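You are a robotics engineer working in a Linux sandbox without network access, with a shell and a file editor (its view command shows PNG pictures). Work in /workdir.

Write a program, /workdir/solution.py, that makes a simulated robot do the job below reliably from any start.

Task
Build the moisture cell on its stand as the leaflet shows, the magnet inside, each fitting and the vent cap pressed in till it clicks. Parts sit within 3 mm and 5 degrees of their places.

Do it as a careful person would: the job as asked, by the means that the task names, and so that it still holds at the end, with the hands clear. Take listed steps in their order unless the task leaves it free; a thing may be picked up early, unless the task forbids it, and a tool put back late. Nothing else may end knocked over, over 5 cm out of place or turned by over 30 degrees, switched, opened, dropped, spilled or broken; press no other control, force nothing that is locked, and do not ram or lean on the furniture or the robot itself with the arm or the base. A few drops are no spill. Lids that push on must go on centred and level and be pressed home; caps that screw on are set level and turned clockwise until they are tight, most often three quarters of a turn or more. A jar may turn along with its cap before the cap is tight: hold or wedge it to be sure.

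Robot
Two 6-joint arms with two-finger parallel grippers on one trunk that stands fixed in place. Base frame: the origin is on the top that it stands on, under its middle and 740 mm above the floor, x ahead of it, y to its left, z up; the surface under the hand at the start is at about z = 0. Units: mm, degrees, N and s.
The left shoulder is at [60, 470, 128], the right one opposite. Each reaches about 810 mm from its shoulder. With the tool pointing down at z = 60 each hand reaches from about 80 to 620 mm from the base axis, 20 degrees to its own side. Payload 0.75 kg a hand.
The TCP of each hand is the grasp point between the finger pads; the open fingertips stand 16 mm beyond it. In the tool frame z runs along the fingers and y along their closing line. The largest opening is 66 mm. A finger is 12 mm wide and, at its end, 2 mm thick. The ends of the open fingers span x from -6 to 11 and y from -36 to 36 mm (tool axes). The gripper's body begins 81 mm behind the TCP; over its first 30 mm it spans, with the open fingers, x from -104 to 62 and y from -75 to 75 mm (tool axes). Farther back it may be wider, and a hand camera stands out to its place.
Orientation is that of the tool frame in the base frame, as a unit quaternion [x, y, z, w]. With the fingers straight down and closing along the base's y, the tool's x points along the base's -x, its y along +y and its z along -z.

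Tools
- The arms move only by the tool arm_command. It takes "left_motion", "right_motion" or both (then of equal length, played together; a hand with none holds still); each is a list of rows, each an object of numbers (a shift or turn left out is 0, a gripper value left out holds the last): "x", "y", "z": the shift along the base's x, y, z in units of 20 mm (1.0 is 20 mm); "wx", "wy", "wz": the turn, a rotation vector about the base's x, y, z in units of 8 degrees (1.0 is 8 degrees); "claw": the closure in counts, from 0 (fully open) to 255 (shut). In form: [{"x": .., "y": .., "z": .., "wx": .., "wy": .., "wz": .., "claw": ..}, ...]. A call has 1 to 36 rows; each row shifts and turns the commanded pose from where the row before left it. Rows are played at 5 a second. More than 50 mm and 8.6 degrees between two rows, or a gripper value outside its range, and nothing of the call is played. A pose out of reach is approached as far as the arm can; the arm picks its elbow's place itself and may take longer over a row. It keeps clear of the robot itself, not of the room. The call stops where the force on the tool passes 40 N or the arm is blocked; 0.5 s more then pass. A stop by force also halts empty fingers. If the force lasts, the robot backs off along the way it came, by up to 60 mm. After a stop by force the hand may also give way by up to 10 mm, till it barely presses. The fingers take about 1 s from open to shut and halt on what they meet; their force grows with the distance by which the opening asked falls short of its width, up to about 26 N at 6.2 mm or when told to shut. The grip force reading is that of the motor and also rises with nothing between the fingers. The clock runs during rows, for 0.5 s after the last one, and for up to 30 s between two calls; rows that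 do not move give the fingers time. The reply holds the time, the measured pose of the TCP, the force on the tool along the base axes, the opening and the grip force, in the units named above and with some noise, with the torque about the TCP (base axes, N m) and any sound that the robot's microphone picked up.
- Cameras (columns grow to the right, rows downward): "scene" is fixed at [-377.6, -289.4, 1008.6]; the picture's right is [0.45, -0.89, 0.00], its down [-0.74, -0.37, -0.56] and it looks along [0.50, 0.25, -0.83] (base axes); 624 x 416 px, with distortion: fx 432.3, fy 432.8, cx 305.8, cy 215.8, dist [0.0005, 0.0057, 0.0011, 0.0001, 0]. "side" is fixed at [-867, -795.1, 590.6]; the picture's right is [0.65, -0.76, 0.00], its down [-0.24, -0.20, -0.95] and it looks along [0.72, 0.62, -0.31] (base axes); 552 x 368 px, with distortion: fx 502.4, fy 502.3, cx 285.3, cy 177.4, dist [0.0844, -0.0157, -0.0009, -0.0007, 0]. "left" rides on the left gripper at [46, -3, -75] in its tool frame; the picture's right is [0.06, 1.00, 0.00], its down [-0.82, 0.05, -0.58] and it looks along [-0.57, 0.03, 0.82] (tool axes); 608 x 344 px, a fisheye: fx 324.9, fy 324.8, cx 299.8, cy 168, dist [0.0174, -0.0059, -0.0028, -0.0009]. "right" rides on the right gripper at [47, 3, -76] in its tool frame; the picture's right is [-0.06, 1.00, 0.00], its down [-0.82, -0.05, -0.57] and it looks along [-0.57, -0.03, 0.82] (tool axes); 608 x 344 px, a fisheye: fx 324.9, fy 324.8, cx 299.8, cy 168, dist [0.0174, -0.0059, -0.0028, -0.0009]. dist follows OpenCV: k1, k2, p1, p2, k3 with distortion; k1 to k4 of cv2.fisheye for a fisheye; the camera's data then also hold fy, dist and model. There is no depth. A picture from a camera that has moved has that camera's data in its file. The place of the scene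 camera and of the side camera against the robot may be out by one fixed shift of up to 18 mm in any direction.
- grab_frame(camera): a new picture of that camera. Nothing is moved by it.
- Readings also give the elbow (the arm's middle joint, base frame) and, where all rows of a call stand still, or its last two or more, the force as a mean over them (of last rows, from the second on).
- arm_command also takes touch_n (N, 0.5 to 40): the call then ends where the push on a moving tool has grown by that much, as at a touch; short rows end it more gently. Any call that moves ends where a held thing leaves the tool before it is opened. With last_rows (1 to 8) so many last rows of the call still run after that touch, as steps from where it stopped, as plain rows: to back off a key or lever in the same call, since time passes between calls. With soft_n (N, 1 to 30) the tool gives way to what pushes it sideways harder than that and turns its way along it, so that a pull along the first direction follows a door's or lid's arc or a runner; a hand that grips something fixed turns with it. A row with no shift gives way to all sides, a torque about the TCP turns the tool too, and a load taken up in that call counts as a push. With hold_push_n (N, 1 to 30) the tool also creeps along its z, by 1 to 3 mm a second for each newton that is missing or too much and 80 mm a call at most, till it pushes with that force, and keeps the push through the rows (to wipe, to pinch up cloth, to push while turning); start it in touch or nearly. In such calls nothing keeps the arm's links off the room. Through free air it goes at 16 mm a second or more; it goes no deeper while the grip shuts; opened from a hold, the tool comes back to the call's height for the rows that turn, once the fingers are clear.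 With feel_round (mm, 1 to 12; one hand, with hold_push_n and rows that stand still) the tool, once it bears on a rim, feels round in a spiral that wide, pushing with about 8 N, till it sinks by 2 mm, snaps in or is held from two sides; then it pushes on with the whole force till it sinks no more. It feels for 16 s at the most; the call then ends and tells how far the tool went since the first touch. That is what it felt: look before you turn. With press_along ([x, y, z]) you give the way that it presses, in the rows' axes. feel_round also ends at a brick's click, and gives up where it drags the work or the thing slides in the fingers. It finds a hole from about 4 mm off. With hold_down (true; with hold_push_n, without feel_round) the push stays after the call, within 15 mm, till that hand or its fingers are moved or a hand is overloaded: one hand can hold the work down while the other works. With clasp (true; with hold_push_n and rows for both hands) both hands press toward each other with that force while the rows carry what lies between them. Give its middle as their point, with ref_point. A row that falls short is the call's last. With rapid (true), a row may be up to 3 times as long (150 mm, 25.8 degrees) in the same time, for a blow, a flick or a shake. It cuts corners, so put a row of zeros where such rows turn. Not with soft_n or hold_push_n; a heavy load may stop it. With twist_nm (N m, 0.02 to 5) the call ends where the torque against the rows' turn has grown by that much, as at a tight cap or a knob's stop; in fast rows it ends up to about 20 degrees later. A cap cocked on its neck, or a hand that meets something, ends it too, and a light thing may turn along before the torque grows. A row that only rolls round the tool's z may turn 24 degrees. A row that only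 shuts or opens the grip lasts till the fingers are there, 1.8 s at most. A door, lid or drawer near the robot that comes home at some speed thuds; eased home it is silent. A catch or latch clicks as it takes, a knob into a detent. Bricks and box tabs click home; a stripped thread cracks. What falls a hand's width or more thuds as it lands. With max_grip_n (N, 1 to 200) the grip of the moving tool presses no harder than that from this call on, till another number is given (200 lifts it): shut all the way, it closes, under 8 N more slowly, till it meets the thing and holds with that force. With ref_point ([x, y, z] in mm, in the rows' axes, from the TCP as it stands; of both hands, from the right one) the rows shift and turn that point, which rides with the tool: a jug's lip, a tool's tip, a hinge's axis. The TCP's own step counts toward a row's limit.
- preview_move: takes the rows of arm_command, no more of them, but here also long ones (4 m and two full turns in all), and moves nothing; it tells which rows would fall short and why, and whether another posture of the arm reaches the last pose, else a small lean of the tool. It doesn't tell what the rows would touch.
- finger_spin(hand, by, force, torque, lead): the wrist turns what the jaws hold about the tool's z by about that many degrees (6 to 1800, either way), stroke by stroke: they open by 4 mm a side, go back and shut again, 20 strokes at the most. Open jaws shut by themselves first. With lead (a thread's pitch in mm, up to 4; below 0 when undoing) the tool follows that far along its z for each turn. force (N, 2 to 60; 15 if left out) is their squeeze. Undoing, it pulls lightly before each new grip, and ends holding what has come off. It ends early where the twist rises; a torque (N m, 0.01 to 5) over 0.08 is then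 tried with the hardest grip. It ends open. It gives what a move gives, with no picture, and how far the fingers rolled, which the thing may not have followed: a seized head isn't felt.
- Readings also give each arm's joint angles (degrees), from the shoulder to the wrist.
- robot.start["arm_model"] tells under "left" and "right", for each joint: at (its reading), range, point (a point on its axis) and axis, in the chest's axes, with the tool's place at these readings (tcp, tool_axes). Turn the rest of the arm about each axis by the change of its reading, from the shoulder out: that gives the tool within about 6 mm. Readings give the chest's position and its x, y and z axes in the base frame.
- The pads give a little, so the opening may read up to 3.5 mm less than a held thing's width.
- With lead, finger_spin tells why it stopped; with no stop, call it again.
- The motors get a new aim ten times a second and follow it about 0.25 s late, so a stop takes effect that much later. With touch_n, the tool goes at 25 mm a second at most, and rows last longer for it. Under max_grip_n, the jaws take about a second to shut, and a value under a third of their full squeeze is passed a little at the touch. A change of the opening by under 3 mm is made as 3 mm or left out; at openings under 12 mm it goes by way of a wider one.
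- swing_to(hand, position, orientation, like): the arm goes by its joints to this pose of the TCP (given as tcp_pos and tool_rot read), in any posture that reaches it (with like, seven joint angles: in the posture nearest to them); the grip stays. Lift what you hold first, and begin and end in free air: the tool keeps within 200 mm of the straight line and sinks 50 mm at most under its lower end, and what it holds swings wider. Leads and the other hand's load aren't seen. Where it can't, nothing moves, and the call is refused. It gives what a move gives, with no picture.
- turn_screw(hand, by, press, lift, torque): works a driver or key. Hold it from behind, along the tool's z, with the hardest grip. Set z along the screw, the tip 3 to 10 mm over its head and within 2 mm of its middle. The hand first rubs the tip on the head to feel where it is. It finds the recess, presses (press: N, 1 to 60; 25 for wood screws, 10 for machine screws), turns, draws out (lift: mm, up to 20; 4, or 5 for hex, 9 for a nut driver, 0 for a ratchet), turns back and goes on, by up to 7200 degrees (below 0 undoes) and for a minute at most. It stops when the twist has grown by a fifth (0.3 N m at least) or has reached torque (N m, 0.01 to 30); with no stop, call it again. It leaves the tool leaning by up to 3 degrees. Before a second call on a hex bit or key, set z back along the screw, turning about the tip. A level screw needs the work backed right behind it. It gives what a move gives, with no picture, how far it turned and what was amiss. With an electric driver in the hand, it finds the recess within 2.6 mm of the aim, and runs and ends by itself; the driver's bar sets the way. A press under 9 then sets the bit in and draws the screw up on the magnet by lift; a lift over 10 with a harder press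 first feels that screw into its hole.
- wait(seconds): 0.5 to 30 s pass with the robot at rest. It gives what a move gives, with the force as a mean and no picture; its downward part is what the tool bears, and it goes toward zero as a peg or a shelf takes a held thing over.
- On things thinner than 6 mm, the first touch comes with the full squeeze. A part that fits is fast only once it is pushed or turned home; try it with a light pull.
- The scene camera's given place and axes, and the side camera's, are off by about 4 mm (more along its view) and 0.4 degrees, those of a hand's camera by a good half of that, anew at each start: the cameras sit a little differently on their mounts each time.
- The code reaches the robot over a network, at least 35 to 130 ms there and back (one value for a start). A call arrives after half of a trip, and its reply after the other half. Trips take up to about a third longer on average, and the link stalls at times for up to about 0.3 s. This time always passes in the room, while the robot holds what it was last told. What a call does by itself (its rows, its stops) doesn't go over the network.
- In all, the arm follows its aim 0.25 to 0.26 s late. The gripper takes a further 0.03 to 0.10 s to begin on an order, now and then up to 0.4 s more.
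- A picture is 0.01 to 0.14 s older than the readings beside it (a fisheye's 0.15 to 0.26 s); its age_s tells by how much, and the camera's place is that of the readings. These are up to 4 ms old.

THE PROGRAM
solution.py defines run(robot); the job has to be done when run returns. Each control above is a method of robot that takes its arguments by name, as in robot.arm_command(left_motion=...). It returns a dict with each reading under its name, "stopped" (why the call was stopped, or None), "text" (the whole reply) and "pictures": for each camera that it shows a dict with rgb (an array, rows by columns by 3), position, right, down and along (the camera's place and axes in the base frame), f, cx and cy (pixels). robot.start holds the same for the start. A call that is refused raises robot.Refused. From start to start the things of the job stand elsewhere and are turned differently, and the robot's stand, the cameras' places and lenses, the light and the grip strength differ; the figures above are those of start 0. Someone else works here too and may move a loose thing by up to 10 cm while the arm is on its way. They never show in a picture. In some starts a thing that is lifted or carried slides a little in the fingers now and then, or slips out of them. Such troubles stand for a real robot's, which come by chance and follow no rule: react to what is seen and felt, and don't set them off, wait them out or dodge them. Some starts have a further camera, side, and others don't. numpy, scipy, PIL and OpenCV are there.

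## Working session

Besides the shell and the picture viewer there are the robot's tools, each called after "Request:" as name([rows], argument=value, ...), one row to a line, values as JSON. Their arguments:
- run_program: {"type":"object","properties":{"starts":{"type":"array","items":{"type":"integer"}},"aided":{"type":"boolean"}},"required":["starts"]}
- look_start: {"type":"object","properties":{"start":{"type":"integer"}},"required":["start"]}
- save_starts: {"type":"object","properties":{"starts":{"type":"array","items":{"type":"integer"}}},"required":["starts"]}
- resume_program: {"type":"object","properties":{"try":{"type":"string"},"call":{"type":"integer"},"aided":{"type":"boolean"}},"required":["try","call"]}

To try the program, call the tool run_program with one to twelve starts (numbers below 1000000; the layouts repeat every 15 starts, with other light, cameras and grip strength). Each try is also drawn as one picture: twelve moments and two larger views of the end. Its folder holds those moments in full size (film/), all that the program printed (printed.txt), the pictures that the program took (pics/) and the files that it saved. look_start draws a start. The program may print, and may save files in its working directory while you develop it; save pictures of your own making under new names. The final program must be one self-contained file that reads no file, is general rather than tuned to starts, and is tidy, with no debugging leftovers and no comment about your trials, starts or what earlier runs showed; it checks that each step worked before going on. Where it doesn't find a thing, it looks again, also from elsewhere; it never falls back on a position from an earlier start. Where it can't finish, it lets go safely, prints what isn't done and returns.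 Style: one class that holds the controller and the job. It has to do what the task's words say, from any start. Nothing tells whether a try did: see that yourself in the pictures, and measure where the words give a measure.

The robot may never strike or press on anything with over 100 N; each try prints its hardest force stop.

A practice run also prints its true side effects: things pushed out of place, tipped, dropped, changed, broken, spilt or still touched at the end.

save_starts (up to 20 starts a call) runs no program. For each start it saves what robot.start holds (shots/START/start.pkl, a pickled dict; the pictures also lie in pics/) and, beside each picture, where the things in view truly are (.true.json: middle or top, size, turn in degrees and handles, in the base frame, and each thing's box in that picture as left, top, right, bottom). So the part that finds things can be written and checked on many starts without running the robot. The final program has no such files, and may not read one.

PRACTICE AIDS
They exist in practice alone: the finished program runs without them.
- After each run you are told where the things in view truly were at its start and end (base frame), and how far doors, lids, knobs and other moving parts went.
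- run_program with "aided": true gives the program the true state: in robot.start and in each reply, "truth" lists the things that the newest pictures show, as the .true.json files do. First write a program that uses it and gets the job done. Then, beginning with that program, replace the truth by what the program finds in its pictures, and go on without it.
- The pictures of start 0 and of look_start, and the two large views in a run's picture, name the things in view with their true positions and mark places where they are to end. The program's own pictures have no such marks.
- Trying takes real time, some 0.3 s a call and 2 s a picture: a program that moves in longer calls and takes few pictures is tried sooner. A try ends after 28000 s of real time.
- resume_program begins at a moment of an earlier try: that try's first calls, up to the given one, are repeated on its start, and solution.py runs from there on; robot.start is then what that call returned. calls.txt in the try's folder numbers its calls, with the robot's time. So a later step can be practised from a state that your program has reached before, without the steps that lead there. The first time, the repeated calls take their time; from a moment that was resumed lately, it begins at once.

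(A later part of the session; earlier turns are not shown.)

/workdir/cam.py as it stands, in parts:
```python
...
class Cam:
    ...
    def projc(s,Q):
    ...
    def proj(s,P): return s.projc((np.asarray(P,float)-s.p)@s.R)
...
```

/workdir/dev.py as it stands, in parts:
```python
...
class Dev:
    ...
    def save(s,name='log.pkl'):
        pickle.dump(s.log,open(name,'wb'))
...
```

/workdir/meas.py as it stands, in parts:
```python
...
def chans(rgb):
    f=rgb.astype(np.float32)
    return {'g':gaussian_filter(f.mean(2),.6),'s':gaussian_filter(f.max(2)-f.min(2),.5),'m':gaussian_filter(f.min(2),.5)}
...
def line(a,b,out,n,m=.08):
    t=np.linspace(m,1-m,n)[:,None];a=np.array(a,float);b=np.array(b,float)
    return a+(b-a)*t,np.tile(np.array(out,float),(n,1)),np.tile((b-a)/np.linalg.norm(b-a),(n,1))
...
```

View /workdir/v/m.png

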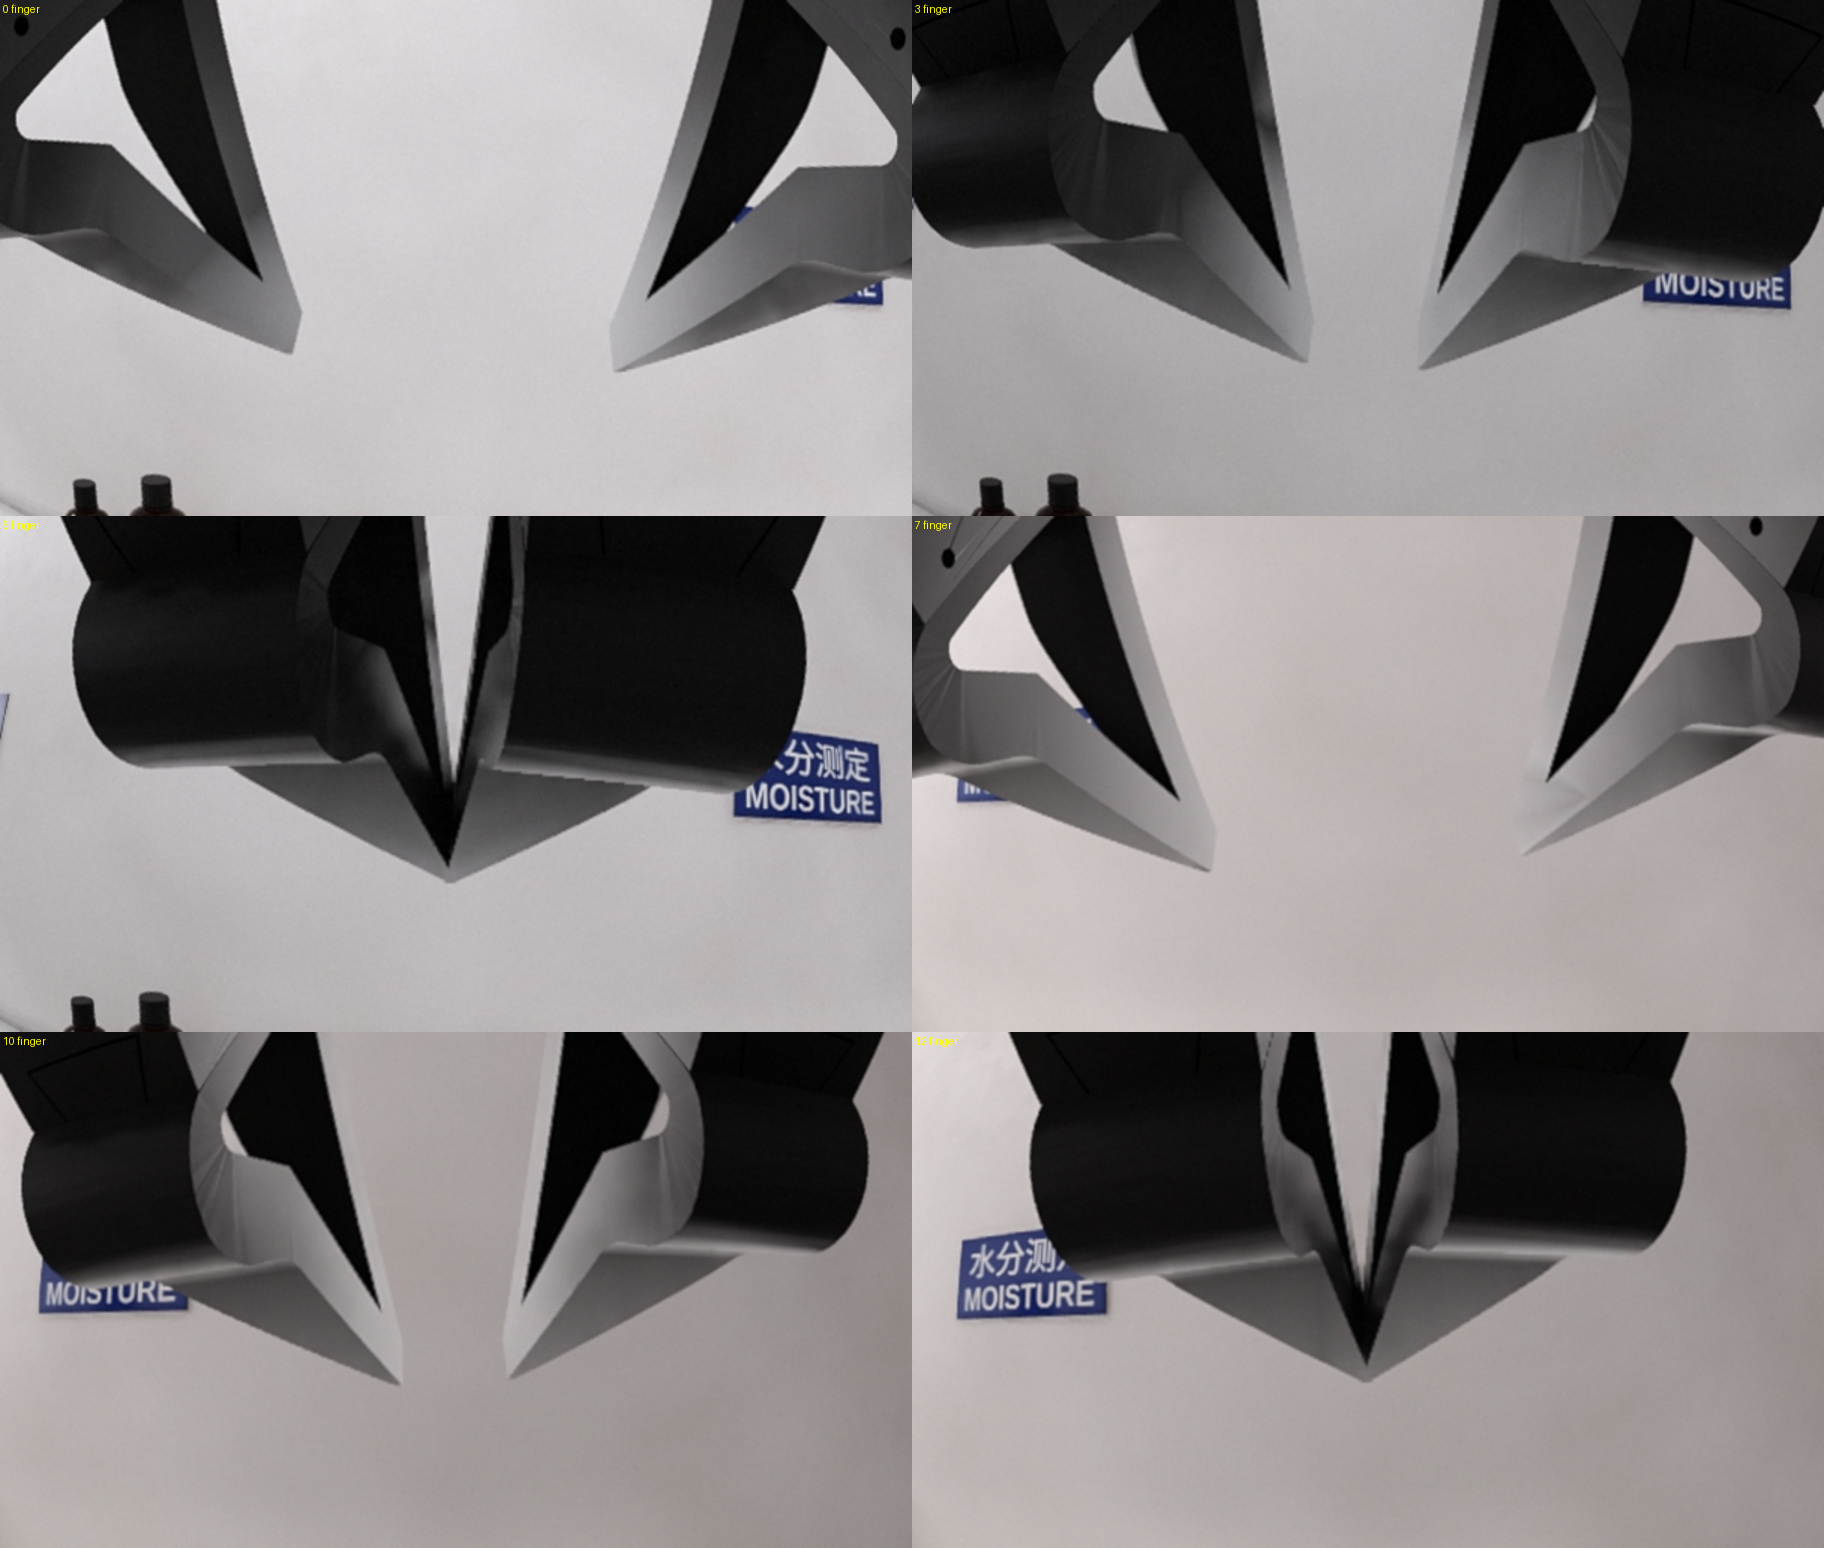

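```bash
cd /workdir
cat > m_fing.py <<'E'
from meas import *
CP={'left':np.array([46,-3,-75.]),'right':np.array([47,3,-76.])}
def toolcam(e):
    c=Cam(e['pic']);h=e['cam'];R=Rot.from_quat(e['read'][h+'_tool_rot']).as_matrix()
    c.p=R.T@(c.p-e['read'][h+'_tcp_pos']);c.R=R.T@c.R;return c
L=pickle.load(open('runs/006_start1/log.pkl','rb'))
def px(x,y): return np.array([607-(x+.5)/1.5+.5,343-(y+.5)/1.5+.5])
pts={'tipnear':[(0,293,354),(0,615,373),(3,396,362),(3,508,371)],'tipfar':[(0,301,313),(0,610,329),(3,402,320),(3,507,327)],
'hole':[(0,264,282),(0,646,301),(3,376,289),(3,526,297)],'knee':[(0,104,229),(0,799,259),(3,263,233),(3,610,252)],'kneein':[(0,112,146),(0,798,167),(3,271,133),(3,612,145)]}
for k,P in pts.items():
    def res(z):
        o=[]
        for i,x,y in P:
            c=toolcam(L[i]);s=1 if x<456 else -1;op=L[i]['read']['left_opening']
            o+=list(c.proj(np.array([z[0],z[3]+s*(z[1]+op/2),z[2]]))-px(x,y))
        return o
    r=least_squares(res,[0,0,10,0]);print(k,r.x,r.fun)
print(toolcam(L[0]).p,toolcam(L[7]).p)
def model(g,op):
    o=[]
    for s in(1,-1):
        v=lambda x,y,z:np.array([x,s*(y+op/2),z])
        A=v(g['ax'],g['ay'],g['az']);B=v(g['bx'],g['by'],g['bz'])
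        o.append((line(A,v(g['cx'],g['cy'],-14),(1,s,1),14),'g',-1,-1))
        o.append((line(A,B,(0,-s,1),6,.15),'g',-1,-1))
        o.append((line(B,v(g['dx'],g['dy'],-24),(-1,-s,0),14),'g',-1,-1))
    return o
g=dict(ax=6,ay=0,az=16,bx=-5,by=0,bz=16,cx=6,cy=20,dx=-18,dy=2)
T=[]
for i in(0,3,7,10):
    c=toolcam(L[i]);im=cv2.resize(c.rgb,None,fx=1.5,fy=1.5)
    for (P,_,_),*_ in model(g,L[i]['read'][L[i]['cam']+'_opening']):
        for q in c.proj(P): cv2.circle(im,tuple(np.rint((q+.5)*1.5-.5).astype(int)),1,(255,0,255),-1)
    T.append(im[::-1,::-1])
Image.fromarray(np.vstack([np.hstack(T[:2]),np.hstack(T[2:])])).save('v/m.png')
E
python3 m_fing.py
```

```text
tipnear [ 8.06  0.15 13.95  1.44] [ 0.29  0.53  0.34  0.79 -0.2  -1.42 -0.33  0.14]
tipfar [-1.1  -0.22 12.59  1.62] [ 0.01  0.59  0.06  0.06 -0.   -0.69 -0.06  0.06]
hole [ 1.35  2.19 -3.26  1.78] [ 0.66  0.9   0.69  0.27 -0.59 -0.53 -0.6  -0.57]
knee [ 18.4    5.75 -40.25   1.71] [ 0.79  1.47  0.73 -0.38 -0.48 -1.23 -0.5   0.33]
kneein [ 10.27   5.7  -46.12   1.77] [ 0.81  2.77  0.45  0.41 -0.4  -1.59 -0.26 -1.09]
[ 45.89  -2.91 -75.77] [ 46.63   2.86 -74.13]
```

```bash
cd /workdir; cat >> m_fing.py <<'E'
for s in range(6):
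    d=pickle.load(open(f'shots/{s}/start.pkl','rb'))
    print(s,[ (toolcam(dict(pic=d['pictures'][h],cam=h,read=d)).p,toolcam(dict(pic=d['pictures'][h],cam=h,read=d)).R[:,2]*100) for h in('left','right')])
print([toolcam(e).p for e in L[:14:3]])
G=[]
for s in(1,4):
    L=pickle.load(open(f'runs/006_start{s}/log.pkl','rb'))
    for h in('left','right'):
        V=[]
        for e in L:
            if e['cam']==h and e['read'][h+'_opening']>10:
                c=toolcam(e);c.p=CP[h].copy();V.append(dict(c=c,ch=chans(c.rgb),op=e['read'][h+'_opening']))
        G.append(dict(V=V,t=np.zeros(3),name=(s,h)))
for s in(1,4,5,9):
    L=pickle.load(open(f'runs/005_start{s}/log.pkl','rb'))
    for h in('left','right'):
        E=[e for e in L if e['cam']==h];c=toolcam(E[0]);c.p=CP[h].copy();c.rgb=np.mean([e['pic']['rgb'] for e in E],0).astype(np.uint8)
        G.append(dict(V=[dict(c=c,ch=chans(c.rgb),op=66)],t=np.zeros(3),name=(s,h,'avg')))
g=dict(ax=8,ay=0,az=15,bx=-1,by=0,bz=14,cx=14,cy=18,dx=-14,dy=1)
def nrm(c,P,N,T,p):
    u=c.projc((P-p)@c.R);t=c.projc((P+.1*T-p)@c.R)-u;n=np.stack([-t[:,1],t[:,0]],1);n/=np.linalg.norm(n,axis=1,keepdims=True)
    n*=np.sign(((c.projc((P+.1*N-p)@c.R)-u)*n).sum(1))[:,None];return u,n
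for w in(20,14,10,6,4,3,2,2):
    obs=[]
    for k,gr in enumerate(G):
        for v in gr['V']:
            c=v['c'];P,N,T=[np.concatenate(x) for x in zip(*[m[0] for m in model(g,v['op'])])]
            u,n=nrm(c,P,N,T,c.p+gr['t']);s=np.arange(-w-.5,w+.51,.25);q=u[:,None]+s[None,:,None]*n[:,None]
            I=map_coordinates(v['ch']['g'],[q[...,1],q[...,0]],order=1,mode='nearest');Gd=I[:,4:]-I[:,:-4]
            kk=(Gd>np.maximum(.3*Gd.max(1,keepdims=True),2))&(Gd>=np.roll(Gd,1,1))&(Gd>=np.roll(Gd,-1,1));kk=Gd.shape[1]-1-kk[:,::-1].argmax(1)
            obs.append((k,v,u+s[2:-2][kk][:,None]*n,n,Gd.max(1)>3))
    keys=[k for k in g if k not in('ay',)]
    def res(z):
        gg=dict(g);gg.update(zip(keys,z));t=z[len(keys):].reshape(-1,3);o=[t.ravel()*.03]
        for k,v,u,n,ok in obs:
            c=v['c'];P=np.concatenate([m[0][0] for m in model(gg,v['op'])]);o.append(((c.projc((P-c.p-t[k])@c.R)-u)*n).sum(1)[ok])
        return np.concatenate(o)
    r=least_squares(res,np.r_[[g[k] for k in keys],np.concatenate([x['t'] for x in G])],loss='soft_l1',f_scale=.5,max_nfev=20)
    g.update(zip(keys,r.x))
    for k,x in enumerate(G):x['t']=r.x[len(keys)+3*k:][:3]
print({k:round(float(v),2) for k,v in g.items()},np.median(abs(r.fun)))
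for x in G: print(x['name'],x['t'],'cam',x['t']@x['V'][0]['c'].R)
T=[]
for k,i in((0,0),(1,3),(7,0),(10,0)):
    v=G[k]['V'][i];c=v['c'];im=cv2.resize(c.rgb,None,fx=1.5,fy=1.5)
    for (P,_,_),*_ in model(g,v['op']):
        for q in c.proj(P-G[k]['t']): cv2.circle(im,tuple(np.rint((q+.5)*1.5-.5).astype(int)),1,(255,0,255),-1)
    T.append(im[::-1,::-1])
Image.fromarray(np.vstack([np.hstack(T[:2]),np.hstack(T[2:])])).save('v/m.png')
E
python3 m_fing.py | tail -22
```

```text
kneein [ 10.27   5.7  -46.12   1.77] [ 0.81  2.77  0.45  0.41 -0.4  -1.59 -0.26 -1.09]
[ 45.89  -2.91 -75.77] [ 46.63   2.86 -74.13]
0 [(array([ 46.73,  -2.75, -76.09]), array([-57.37,   3.46,  81.83])), (array([ 48.56,   2.69, -75.35]), array([-57.4 ,  -3.41,  81.82]))]
1 [(array([ 46.74,  -2.56, -77.06]), array([-57.46,   3.35,  81.78])), (array([ 45.4 ,   2.75, -75.08]), array([-57.36,  -3.47,  81.84]))]
2 [(array([ 46.94,  -2.49, -77.17]), array([-57.37,   3.22,  81.84])), (array([ 45.75,   3.63, -75.59]), array([-57.28,  -3.56,  81.89]))]
3 [(array([ 46.8 ,  -2.76, -77.26]), array([-57.38,   3.47,  81.82])), (array([ 45.2 ,   2.54, -75.37]), array([-57.2 ,  -3.5 ,  81.95]))]
4 [(array([ 47.37,  -2.73, -76.37]), array([-57.42,   3.69,  81.79])), (array([ 48.2 ,   2.79, -75.44]), array([-57.39,  -3.3 ,  81.83]))]
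5 [(array([ 47.13,  -2.42, -76.58]), array([-57.35,   3.22,  81.86])), (array([ 47.51,   4.09, -75.36]), array([-57.4 ,  -3.64,  81.8 ]))]
[array([ 45.89,  -2.91, -75.77]), array([ 45.59,  -2.74, -75.91]), array([ 46.08,  -2.82, -75.89]), array([ 46.77,   2.76, -74.01]), array([ 46.63,   2.38, -74.13])]
{'ax': 5.56, 'ay': 0.0, 'az': 27.86, 'bx': -4.93, 'by': -0.03, 'bz': 27.74, 'cx': 12.22, 'cy': 23.91, 'dx': -23.05, 'dy': 5.15} 0.3840777446335365
(1, 'left') [-3.11 -1.74 13.05] cam [-1.93 -5.05 12.39]
(1, 'right') [-6.45 -2.05 31.08] cam [ -1.65 -12.49  29.21]
(4, 'left') [-0.89 -0.85 10.49] cam [-0.92 -5.34  9.06]
(4, 'right') [-0.35 -2.26  5.81] cam [-2.23 -2.94  5.03]
(1, 'left', 'avg') [-2.91  4.55  6.53] cam [ 4.38 -1.17  7.16]
(1, 'right', 'avg') [ 0.55 -1.9  11.84] cam [-1.93 -7.14  9.45]
(4, 'left', 'avg') [ 3.13 -4.66 -5.87] cam [-4.46  0.58 -6.76]
(4, 'right', 'avg') [ 2.15 -0.51 -1.01] cam [-0.64 -1.15 -2.05]
(5, 'left', 'avg') [ 3.91 -6.18 -9.  ] cam [-5.93  1.69 -9.82]
(5, 'right', 'avg') [-0.19  0.05  6.61] cam [ 0.06 -3.63  5.53]
(9, 'left', 'avg') [ 5.79  2.29 -9.31] cam [  2.64   0.73 -10.86]
(9, 'right', 'avg') [-1.67  2.26  9.45] cam [ 2.38 -4.17  8.62]
```

View /workdir/v/m.png

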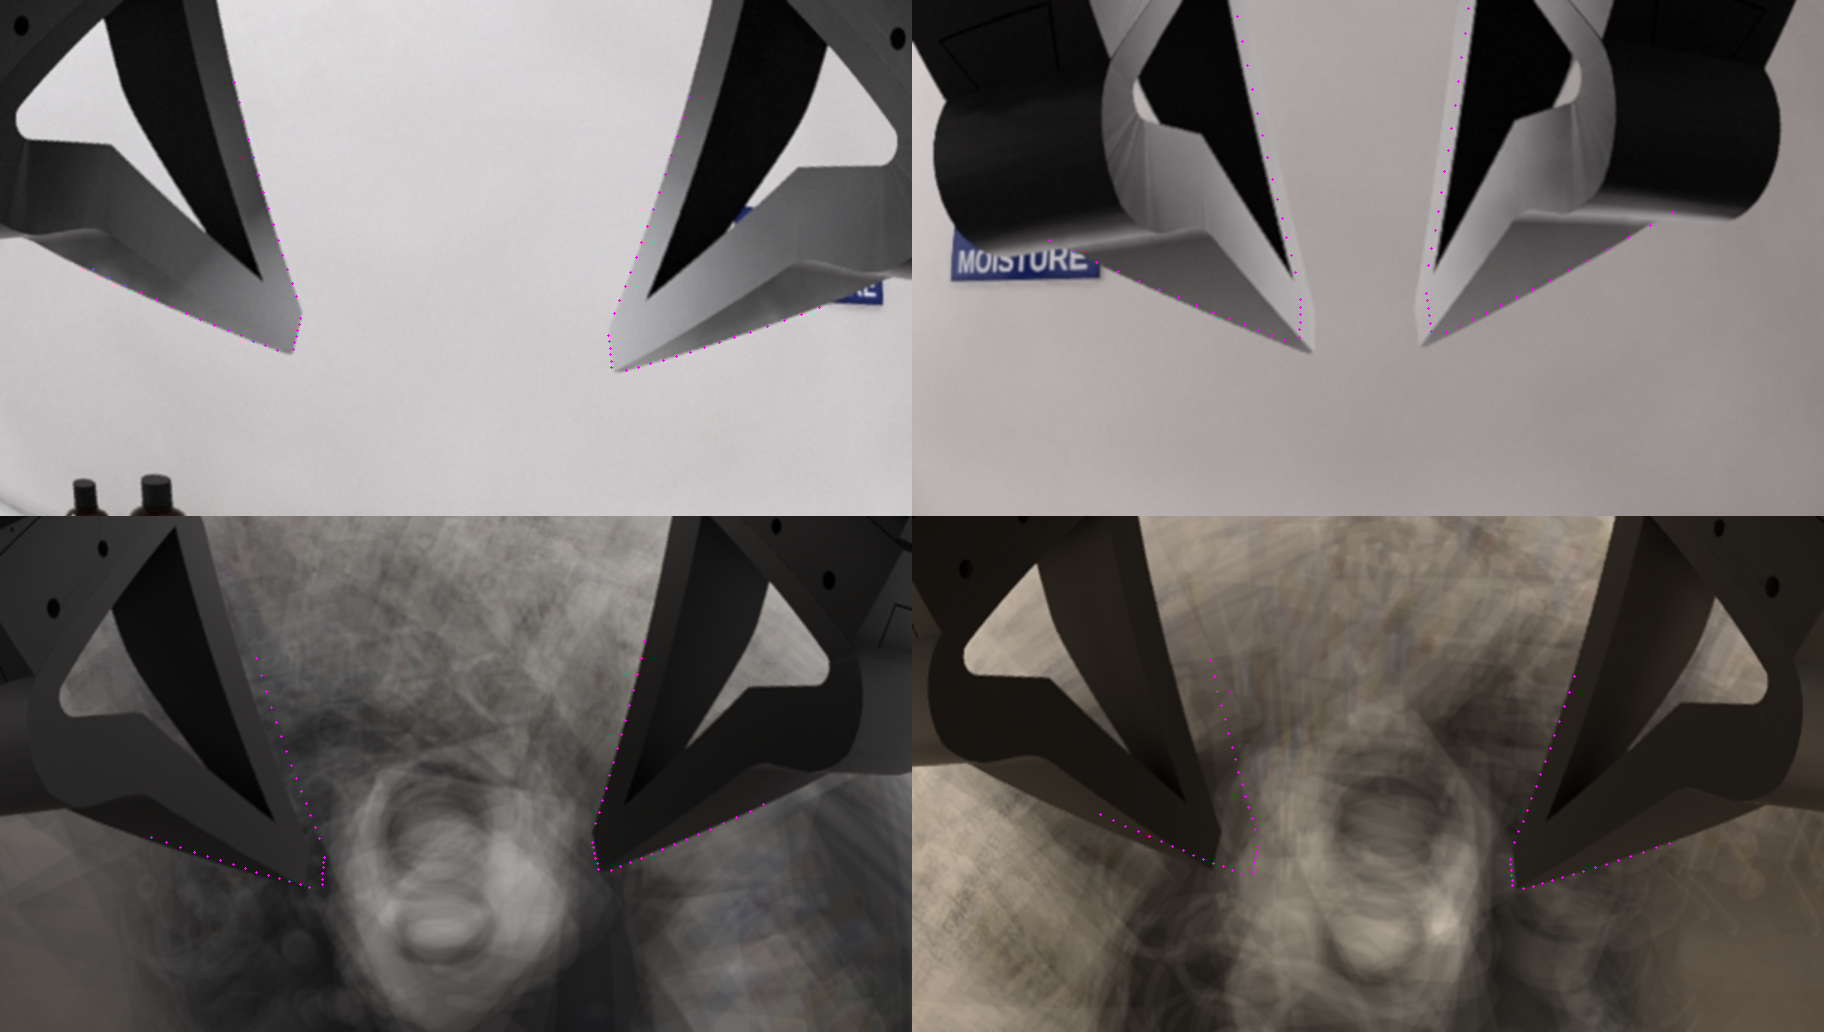

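```bash
cd /workdir; cat > m_cal3.py <<'E'
from meas import *
D=pickle.load(open('v/cal.pkl','rb'))
for s,d in D.items():
  for h in('left','right'):
    V=[v for v in d['v'] if v['h']==h];O=[];Q=[]
    for v in V:
        R=Rot.from_quat(v['read'][h+'_tool_rot']).as_matrix();O.append(np.r_[R.T@(v['p0']-v['read'][h+'_tcp_pos']),Rot.from_matrix(R.T@v['R0']).as_rotvec(degrees=True)]);Q.append(np.c_[np.eye(3),R.T])
    O=np.array(O);Q=np.array(Q);x=np.linalg.lstsq(Q.reshape(-1,6),O[:,:3].ravel(),rcond=None)[0]
    print(s,h,O.mean(0),O.std(0),'| const+base',x,(O[:,:3]-Q@x).std(0))
for s in range(15):
    d=pickle.load(open(f'shots/{s}/start.pkl','rb'));o=[]
    for h in('left','right'):
        R=Rot.from_quat(d[h+'_tool_rot']).as_matrix();o+=[R.T@(d['pictures'][h]['position']-d[h+'_tcp_pos']),np.array(d[h+'_tcp_pos'])-d['arm_model'][h]['tcp']]
    print(s,*o)
E
python3 m_cal3.py
```

```text
1 left [ 46.87  -2.6  -76.92 -28.14 -26.47  83.6 ] [0.27 0.17 0.14 0.06 0.06 0.04] | const+base [ 46.97  -2.8  -75.74   0.22   0.06   1.2 ] [0.13 0.17 0.14]
1 right [ 47.25   1.38 -75.29 -26.78 -28.46  90.19] [0.47 0.17 0.18 0.05 0.05 0.04] | const+base [ 47.06   2.95 -75.73   1.62  -0.18  -0.47] [0.17 0.18 0.16]
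4 left [ 46.62  -3.03 -76.53 -28.04 -26.37  83.6 ] [0.22 0.17 0.17 0.05 0.05 0.04] | const+base [ 47.11  -3.   -75.87  -0.04  -0.27   0.8 ] [0.19 0.16 0.14]
4 right [ 47.48   3.76 -75.4  -26.94 -28.53  90.16] [0.53 0.23 0.15 0.06 0.06 0.06] | const+base [ 47.08   2.66 -75.68  -1.28  -0.09  -0.28] [0.2  0.18 0.11]
5 left [ 47.11  -2.95 -76.76 -28.1  -26.57  83.65] [0.26 0.18 0.17 0.07 0.05 0.05] | const+base [ 47.14  -2.72 -75.61  -0.28   0.09   1.17] [0.14 0.15 0.15]
5 right [ 45.85   3.   -75.01 -26.82 -28.47  90.32] [0.18 0.35 0.25 0.05 0.05 0.04] | const+base [ 47.1    2.79 -75.84  -0.44   1.41  -0.5 ] [0.13 0.2  0.13]
9 left [ 46.63  -2.67 -76.71 -28.11 -26.42  83.65] [0.33 0.17 0.2  0.04 0.06 0.05] | const+base [ 47.    -2.84 -75.56   0.21  -0.16   1.22] [0.19 0.17 0.17]
9 right [ 48.31   2.74 -75.72 -26.85 -28.55  90.18] [0.2  0.26 0.26 0.06 0.06 0.04] | const+base [ 47.23   2.69 -75.59   0.08  -1.12  -0.19] [0.17 0.15 0.15]
0 [ 46.73  -2.75 -76.09] [ -0.1  -0.1 128. ] [ 48.56   2.69 -75.35] [  0.2   0.1 128. ]
1 [ 46.74  -2.56 -77.06] [ -0.3  -0.1 127.9] [ 45.4    2.75 -75.08] [  0.2   0.  128. ]
2 [ 46.94  -2.49 -77.17] [ -0.2   0.1 127.8] [ 45.75   3.63 -75.59] [  0.   -0.1 128. ]
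3 [ 46.8   -2.76 -77.26] [ -0.2   0.  127.9] [ 45.2    2.54 -75.37] [  0.    0.1 128. ]
4 [ 47.37  -2.73 -76.37] [ -0.1   0.  128.1] [ 48.2    2.79 -75.44] [  0.2   0.2 128.1]
5 [ 47.13  -2.42 -76.58] [  0.   0. 128.] [ 47.51   4.09 -75.36] [  0.    0.  127.9]
6 [ 47.08  -2.45 -76.54] [ -0.1   0.2 128. ] [ 46.25   3.39 -75.47] [  0.4   0.1 127.9]
7 [ 47.03  -3.14 -76.38] [  0.    0.2 128.2] [ 46.5    1.98 -75.29] [ -0.1   0.  128. ]
8 [ 46.96  -3.   -76.8 ] [  0.    0.1 128. ] [ 48.03   2.17 -75.28] [  0.2   0.  127.9]
9 [ 46.84  -2.6  -76.68] [  0.   -0.1 128. ] [ 46.5    1.67 -75.57] [ -0.1   0.  127.9]
10 [ 46.94  -2.79 -76.98] [ -0.1   0.1 128. ] [ 45.99   3.97 -75.33] [  0.1  -0.1 128. ]
11 [ 47.24  -2.63 -76.88] [ -0.3   0.1 127.9] [ 47.05   4.44 -74.99] [  0.2   0.1 128.2]
12 [ 47.04  -2.75 -76.48] [ -0.2   0.  127.9] [ 46.8    1.54 -75.26] [  0.1   0.2 128. ]
13 [ 46.94  -3.14 -76.88] [ -0.2   0.2 127.9] [ 47.71   1.64 -75.26] [  0.3   0.1 128. ]
14 [ 46.97  -2.55 -77.  ] [  0.1  -0.1 127.9] [ 45.37   2.74 -75.33] [  0.    0.1 128. ]
```

```bash
cd /workdir
python3 - <<'E'
s=open('m_fing.py').read()
s=s.replace("CP={'left':np.array([46,-3,-75.]),'right':np.array([47,3,-76.])}","CP={'left':np.array([47.05,-2.8,-75.7]),'right':np.array([47.05,2.8,-75.7])}")
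s=s.replace("for w in(20,14,10,6,4,3,2,2):","""def search(gr):
    grid=np.stack(np.meshgrid(*[np.arange(-9,9.1,.75)]*3),-1).reshape(-1,3);sc=0
    for v in gr['V']:
        c=v['c'];P,N,T=[np.concatenate(x) for x in zip(*[m[0] for m in model(g,v['op'])])];u,n=nrm(c,P,N,T,c.p)
        gy,gx=np.gradient(gaussian_filter(v['ch']['g'],1.2));m=np.hypot(gx,gy)+1.5;gx/=m;gy/=m
        q=np.rint(c.proj(P[None]-grid[:,None])).astype(int);X=np.clip(q[...,0],0,607);Y=np.clip(q[...,1],0,343)
        sc=sc+(gx[Y,X]*n[:,0]+gy[Y,X]*n[:,1]).mean(1)
    gr['t']=grid[sc.argmax()]
g=dict(ax=8.5,ay=0,az=15,bx=-1,by=0,bz=14,cx=15,cy=17,dx=-16,dy=3.5)
for w in(4,3,2,3,2,2):
    if w>=3:
        for gr in G: search(gr)""")
s=s.replace("kk=(Gd>np.maximum(.3*Gd.max(1,keepdims=True),2))&(Gd>=np.roll(Gd,1,1))&(Gd>=np.roll(Gd,-1,1));kk=Gd.shape[1]-1-kk[:,::-1].argmax(1)","kk=Gd.argmax(1)")
s=s.replace("o=[t.ravel()*.03]","o=[t.ravel()*.1]")
open('m_fing.py','w').write(s)
E
python3 m_fing.py | tail -13
```

```text
{'ax': 7.17, 'ay': 0.0, 'az': 18.04, 'bx': -3.08, 'by': -0.11, 'bz': 17.67, 'cx': 12.87, 'cy': 16.04, 'dx': -17.98, 'dy': 4.02} 0.26440994834479264
(1, 'left') [-2.55 -1.93  3.84] cam [-2.09 -0.22  4.54]
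(1, 'right') [ 2.37 -1.68  1.31] cam [-1.82 -2.61 -0.23]
(4, 'left') [-0.36 -1.03  1.33] cam [-1.06 -0.52  1.26]
(4, 'right') [ 1.18 -2.06 -4.37] cam [-2.13  1.65 -4.18]
(1, 'left', 'avg') [-1.73  3.78  6.73] cam [ 3.67 -2.28  6.62]
(1, 'right', 'avg') [ 2.1  -1.69  1.66] cam [-1.81 -2.59  0.22]
(4, 'left', 'avg') [-0.42 -1.02  1.23] cam [-1.04 -0.41  1.22]
(4, 'right', 'avg') [ 1.34 -2.11 -4.54] cam [-2.18  1.62 -4.41]
(5, 'left', 'avg') [-3.34  0.29  1.9 ] cam [0.09 1.64 3.48]
(5, 'right', 'avg') [ 1.36  0.24 -3.37] cam [ 0.16  0.81 -3.54]
(9, 'left', 'avg') [-0.29 -2.02 -1.52] cam [-2.03  1.01 -1.15]
(9, 'right', 'avg') [-0.07  2.45 -0.67] cam [ 2.45  0.32 -0.6 ]
```

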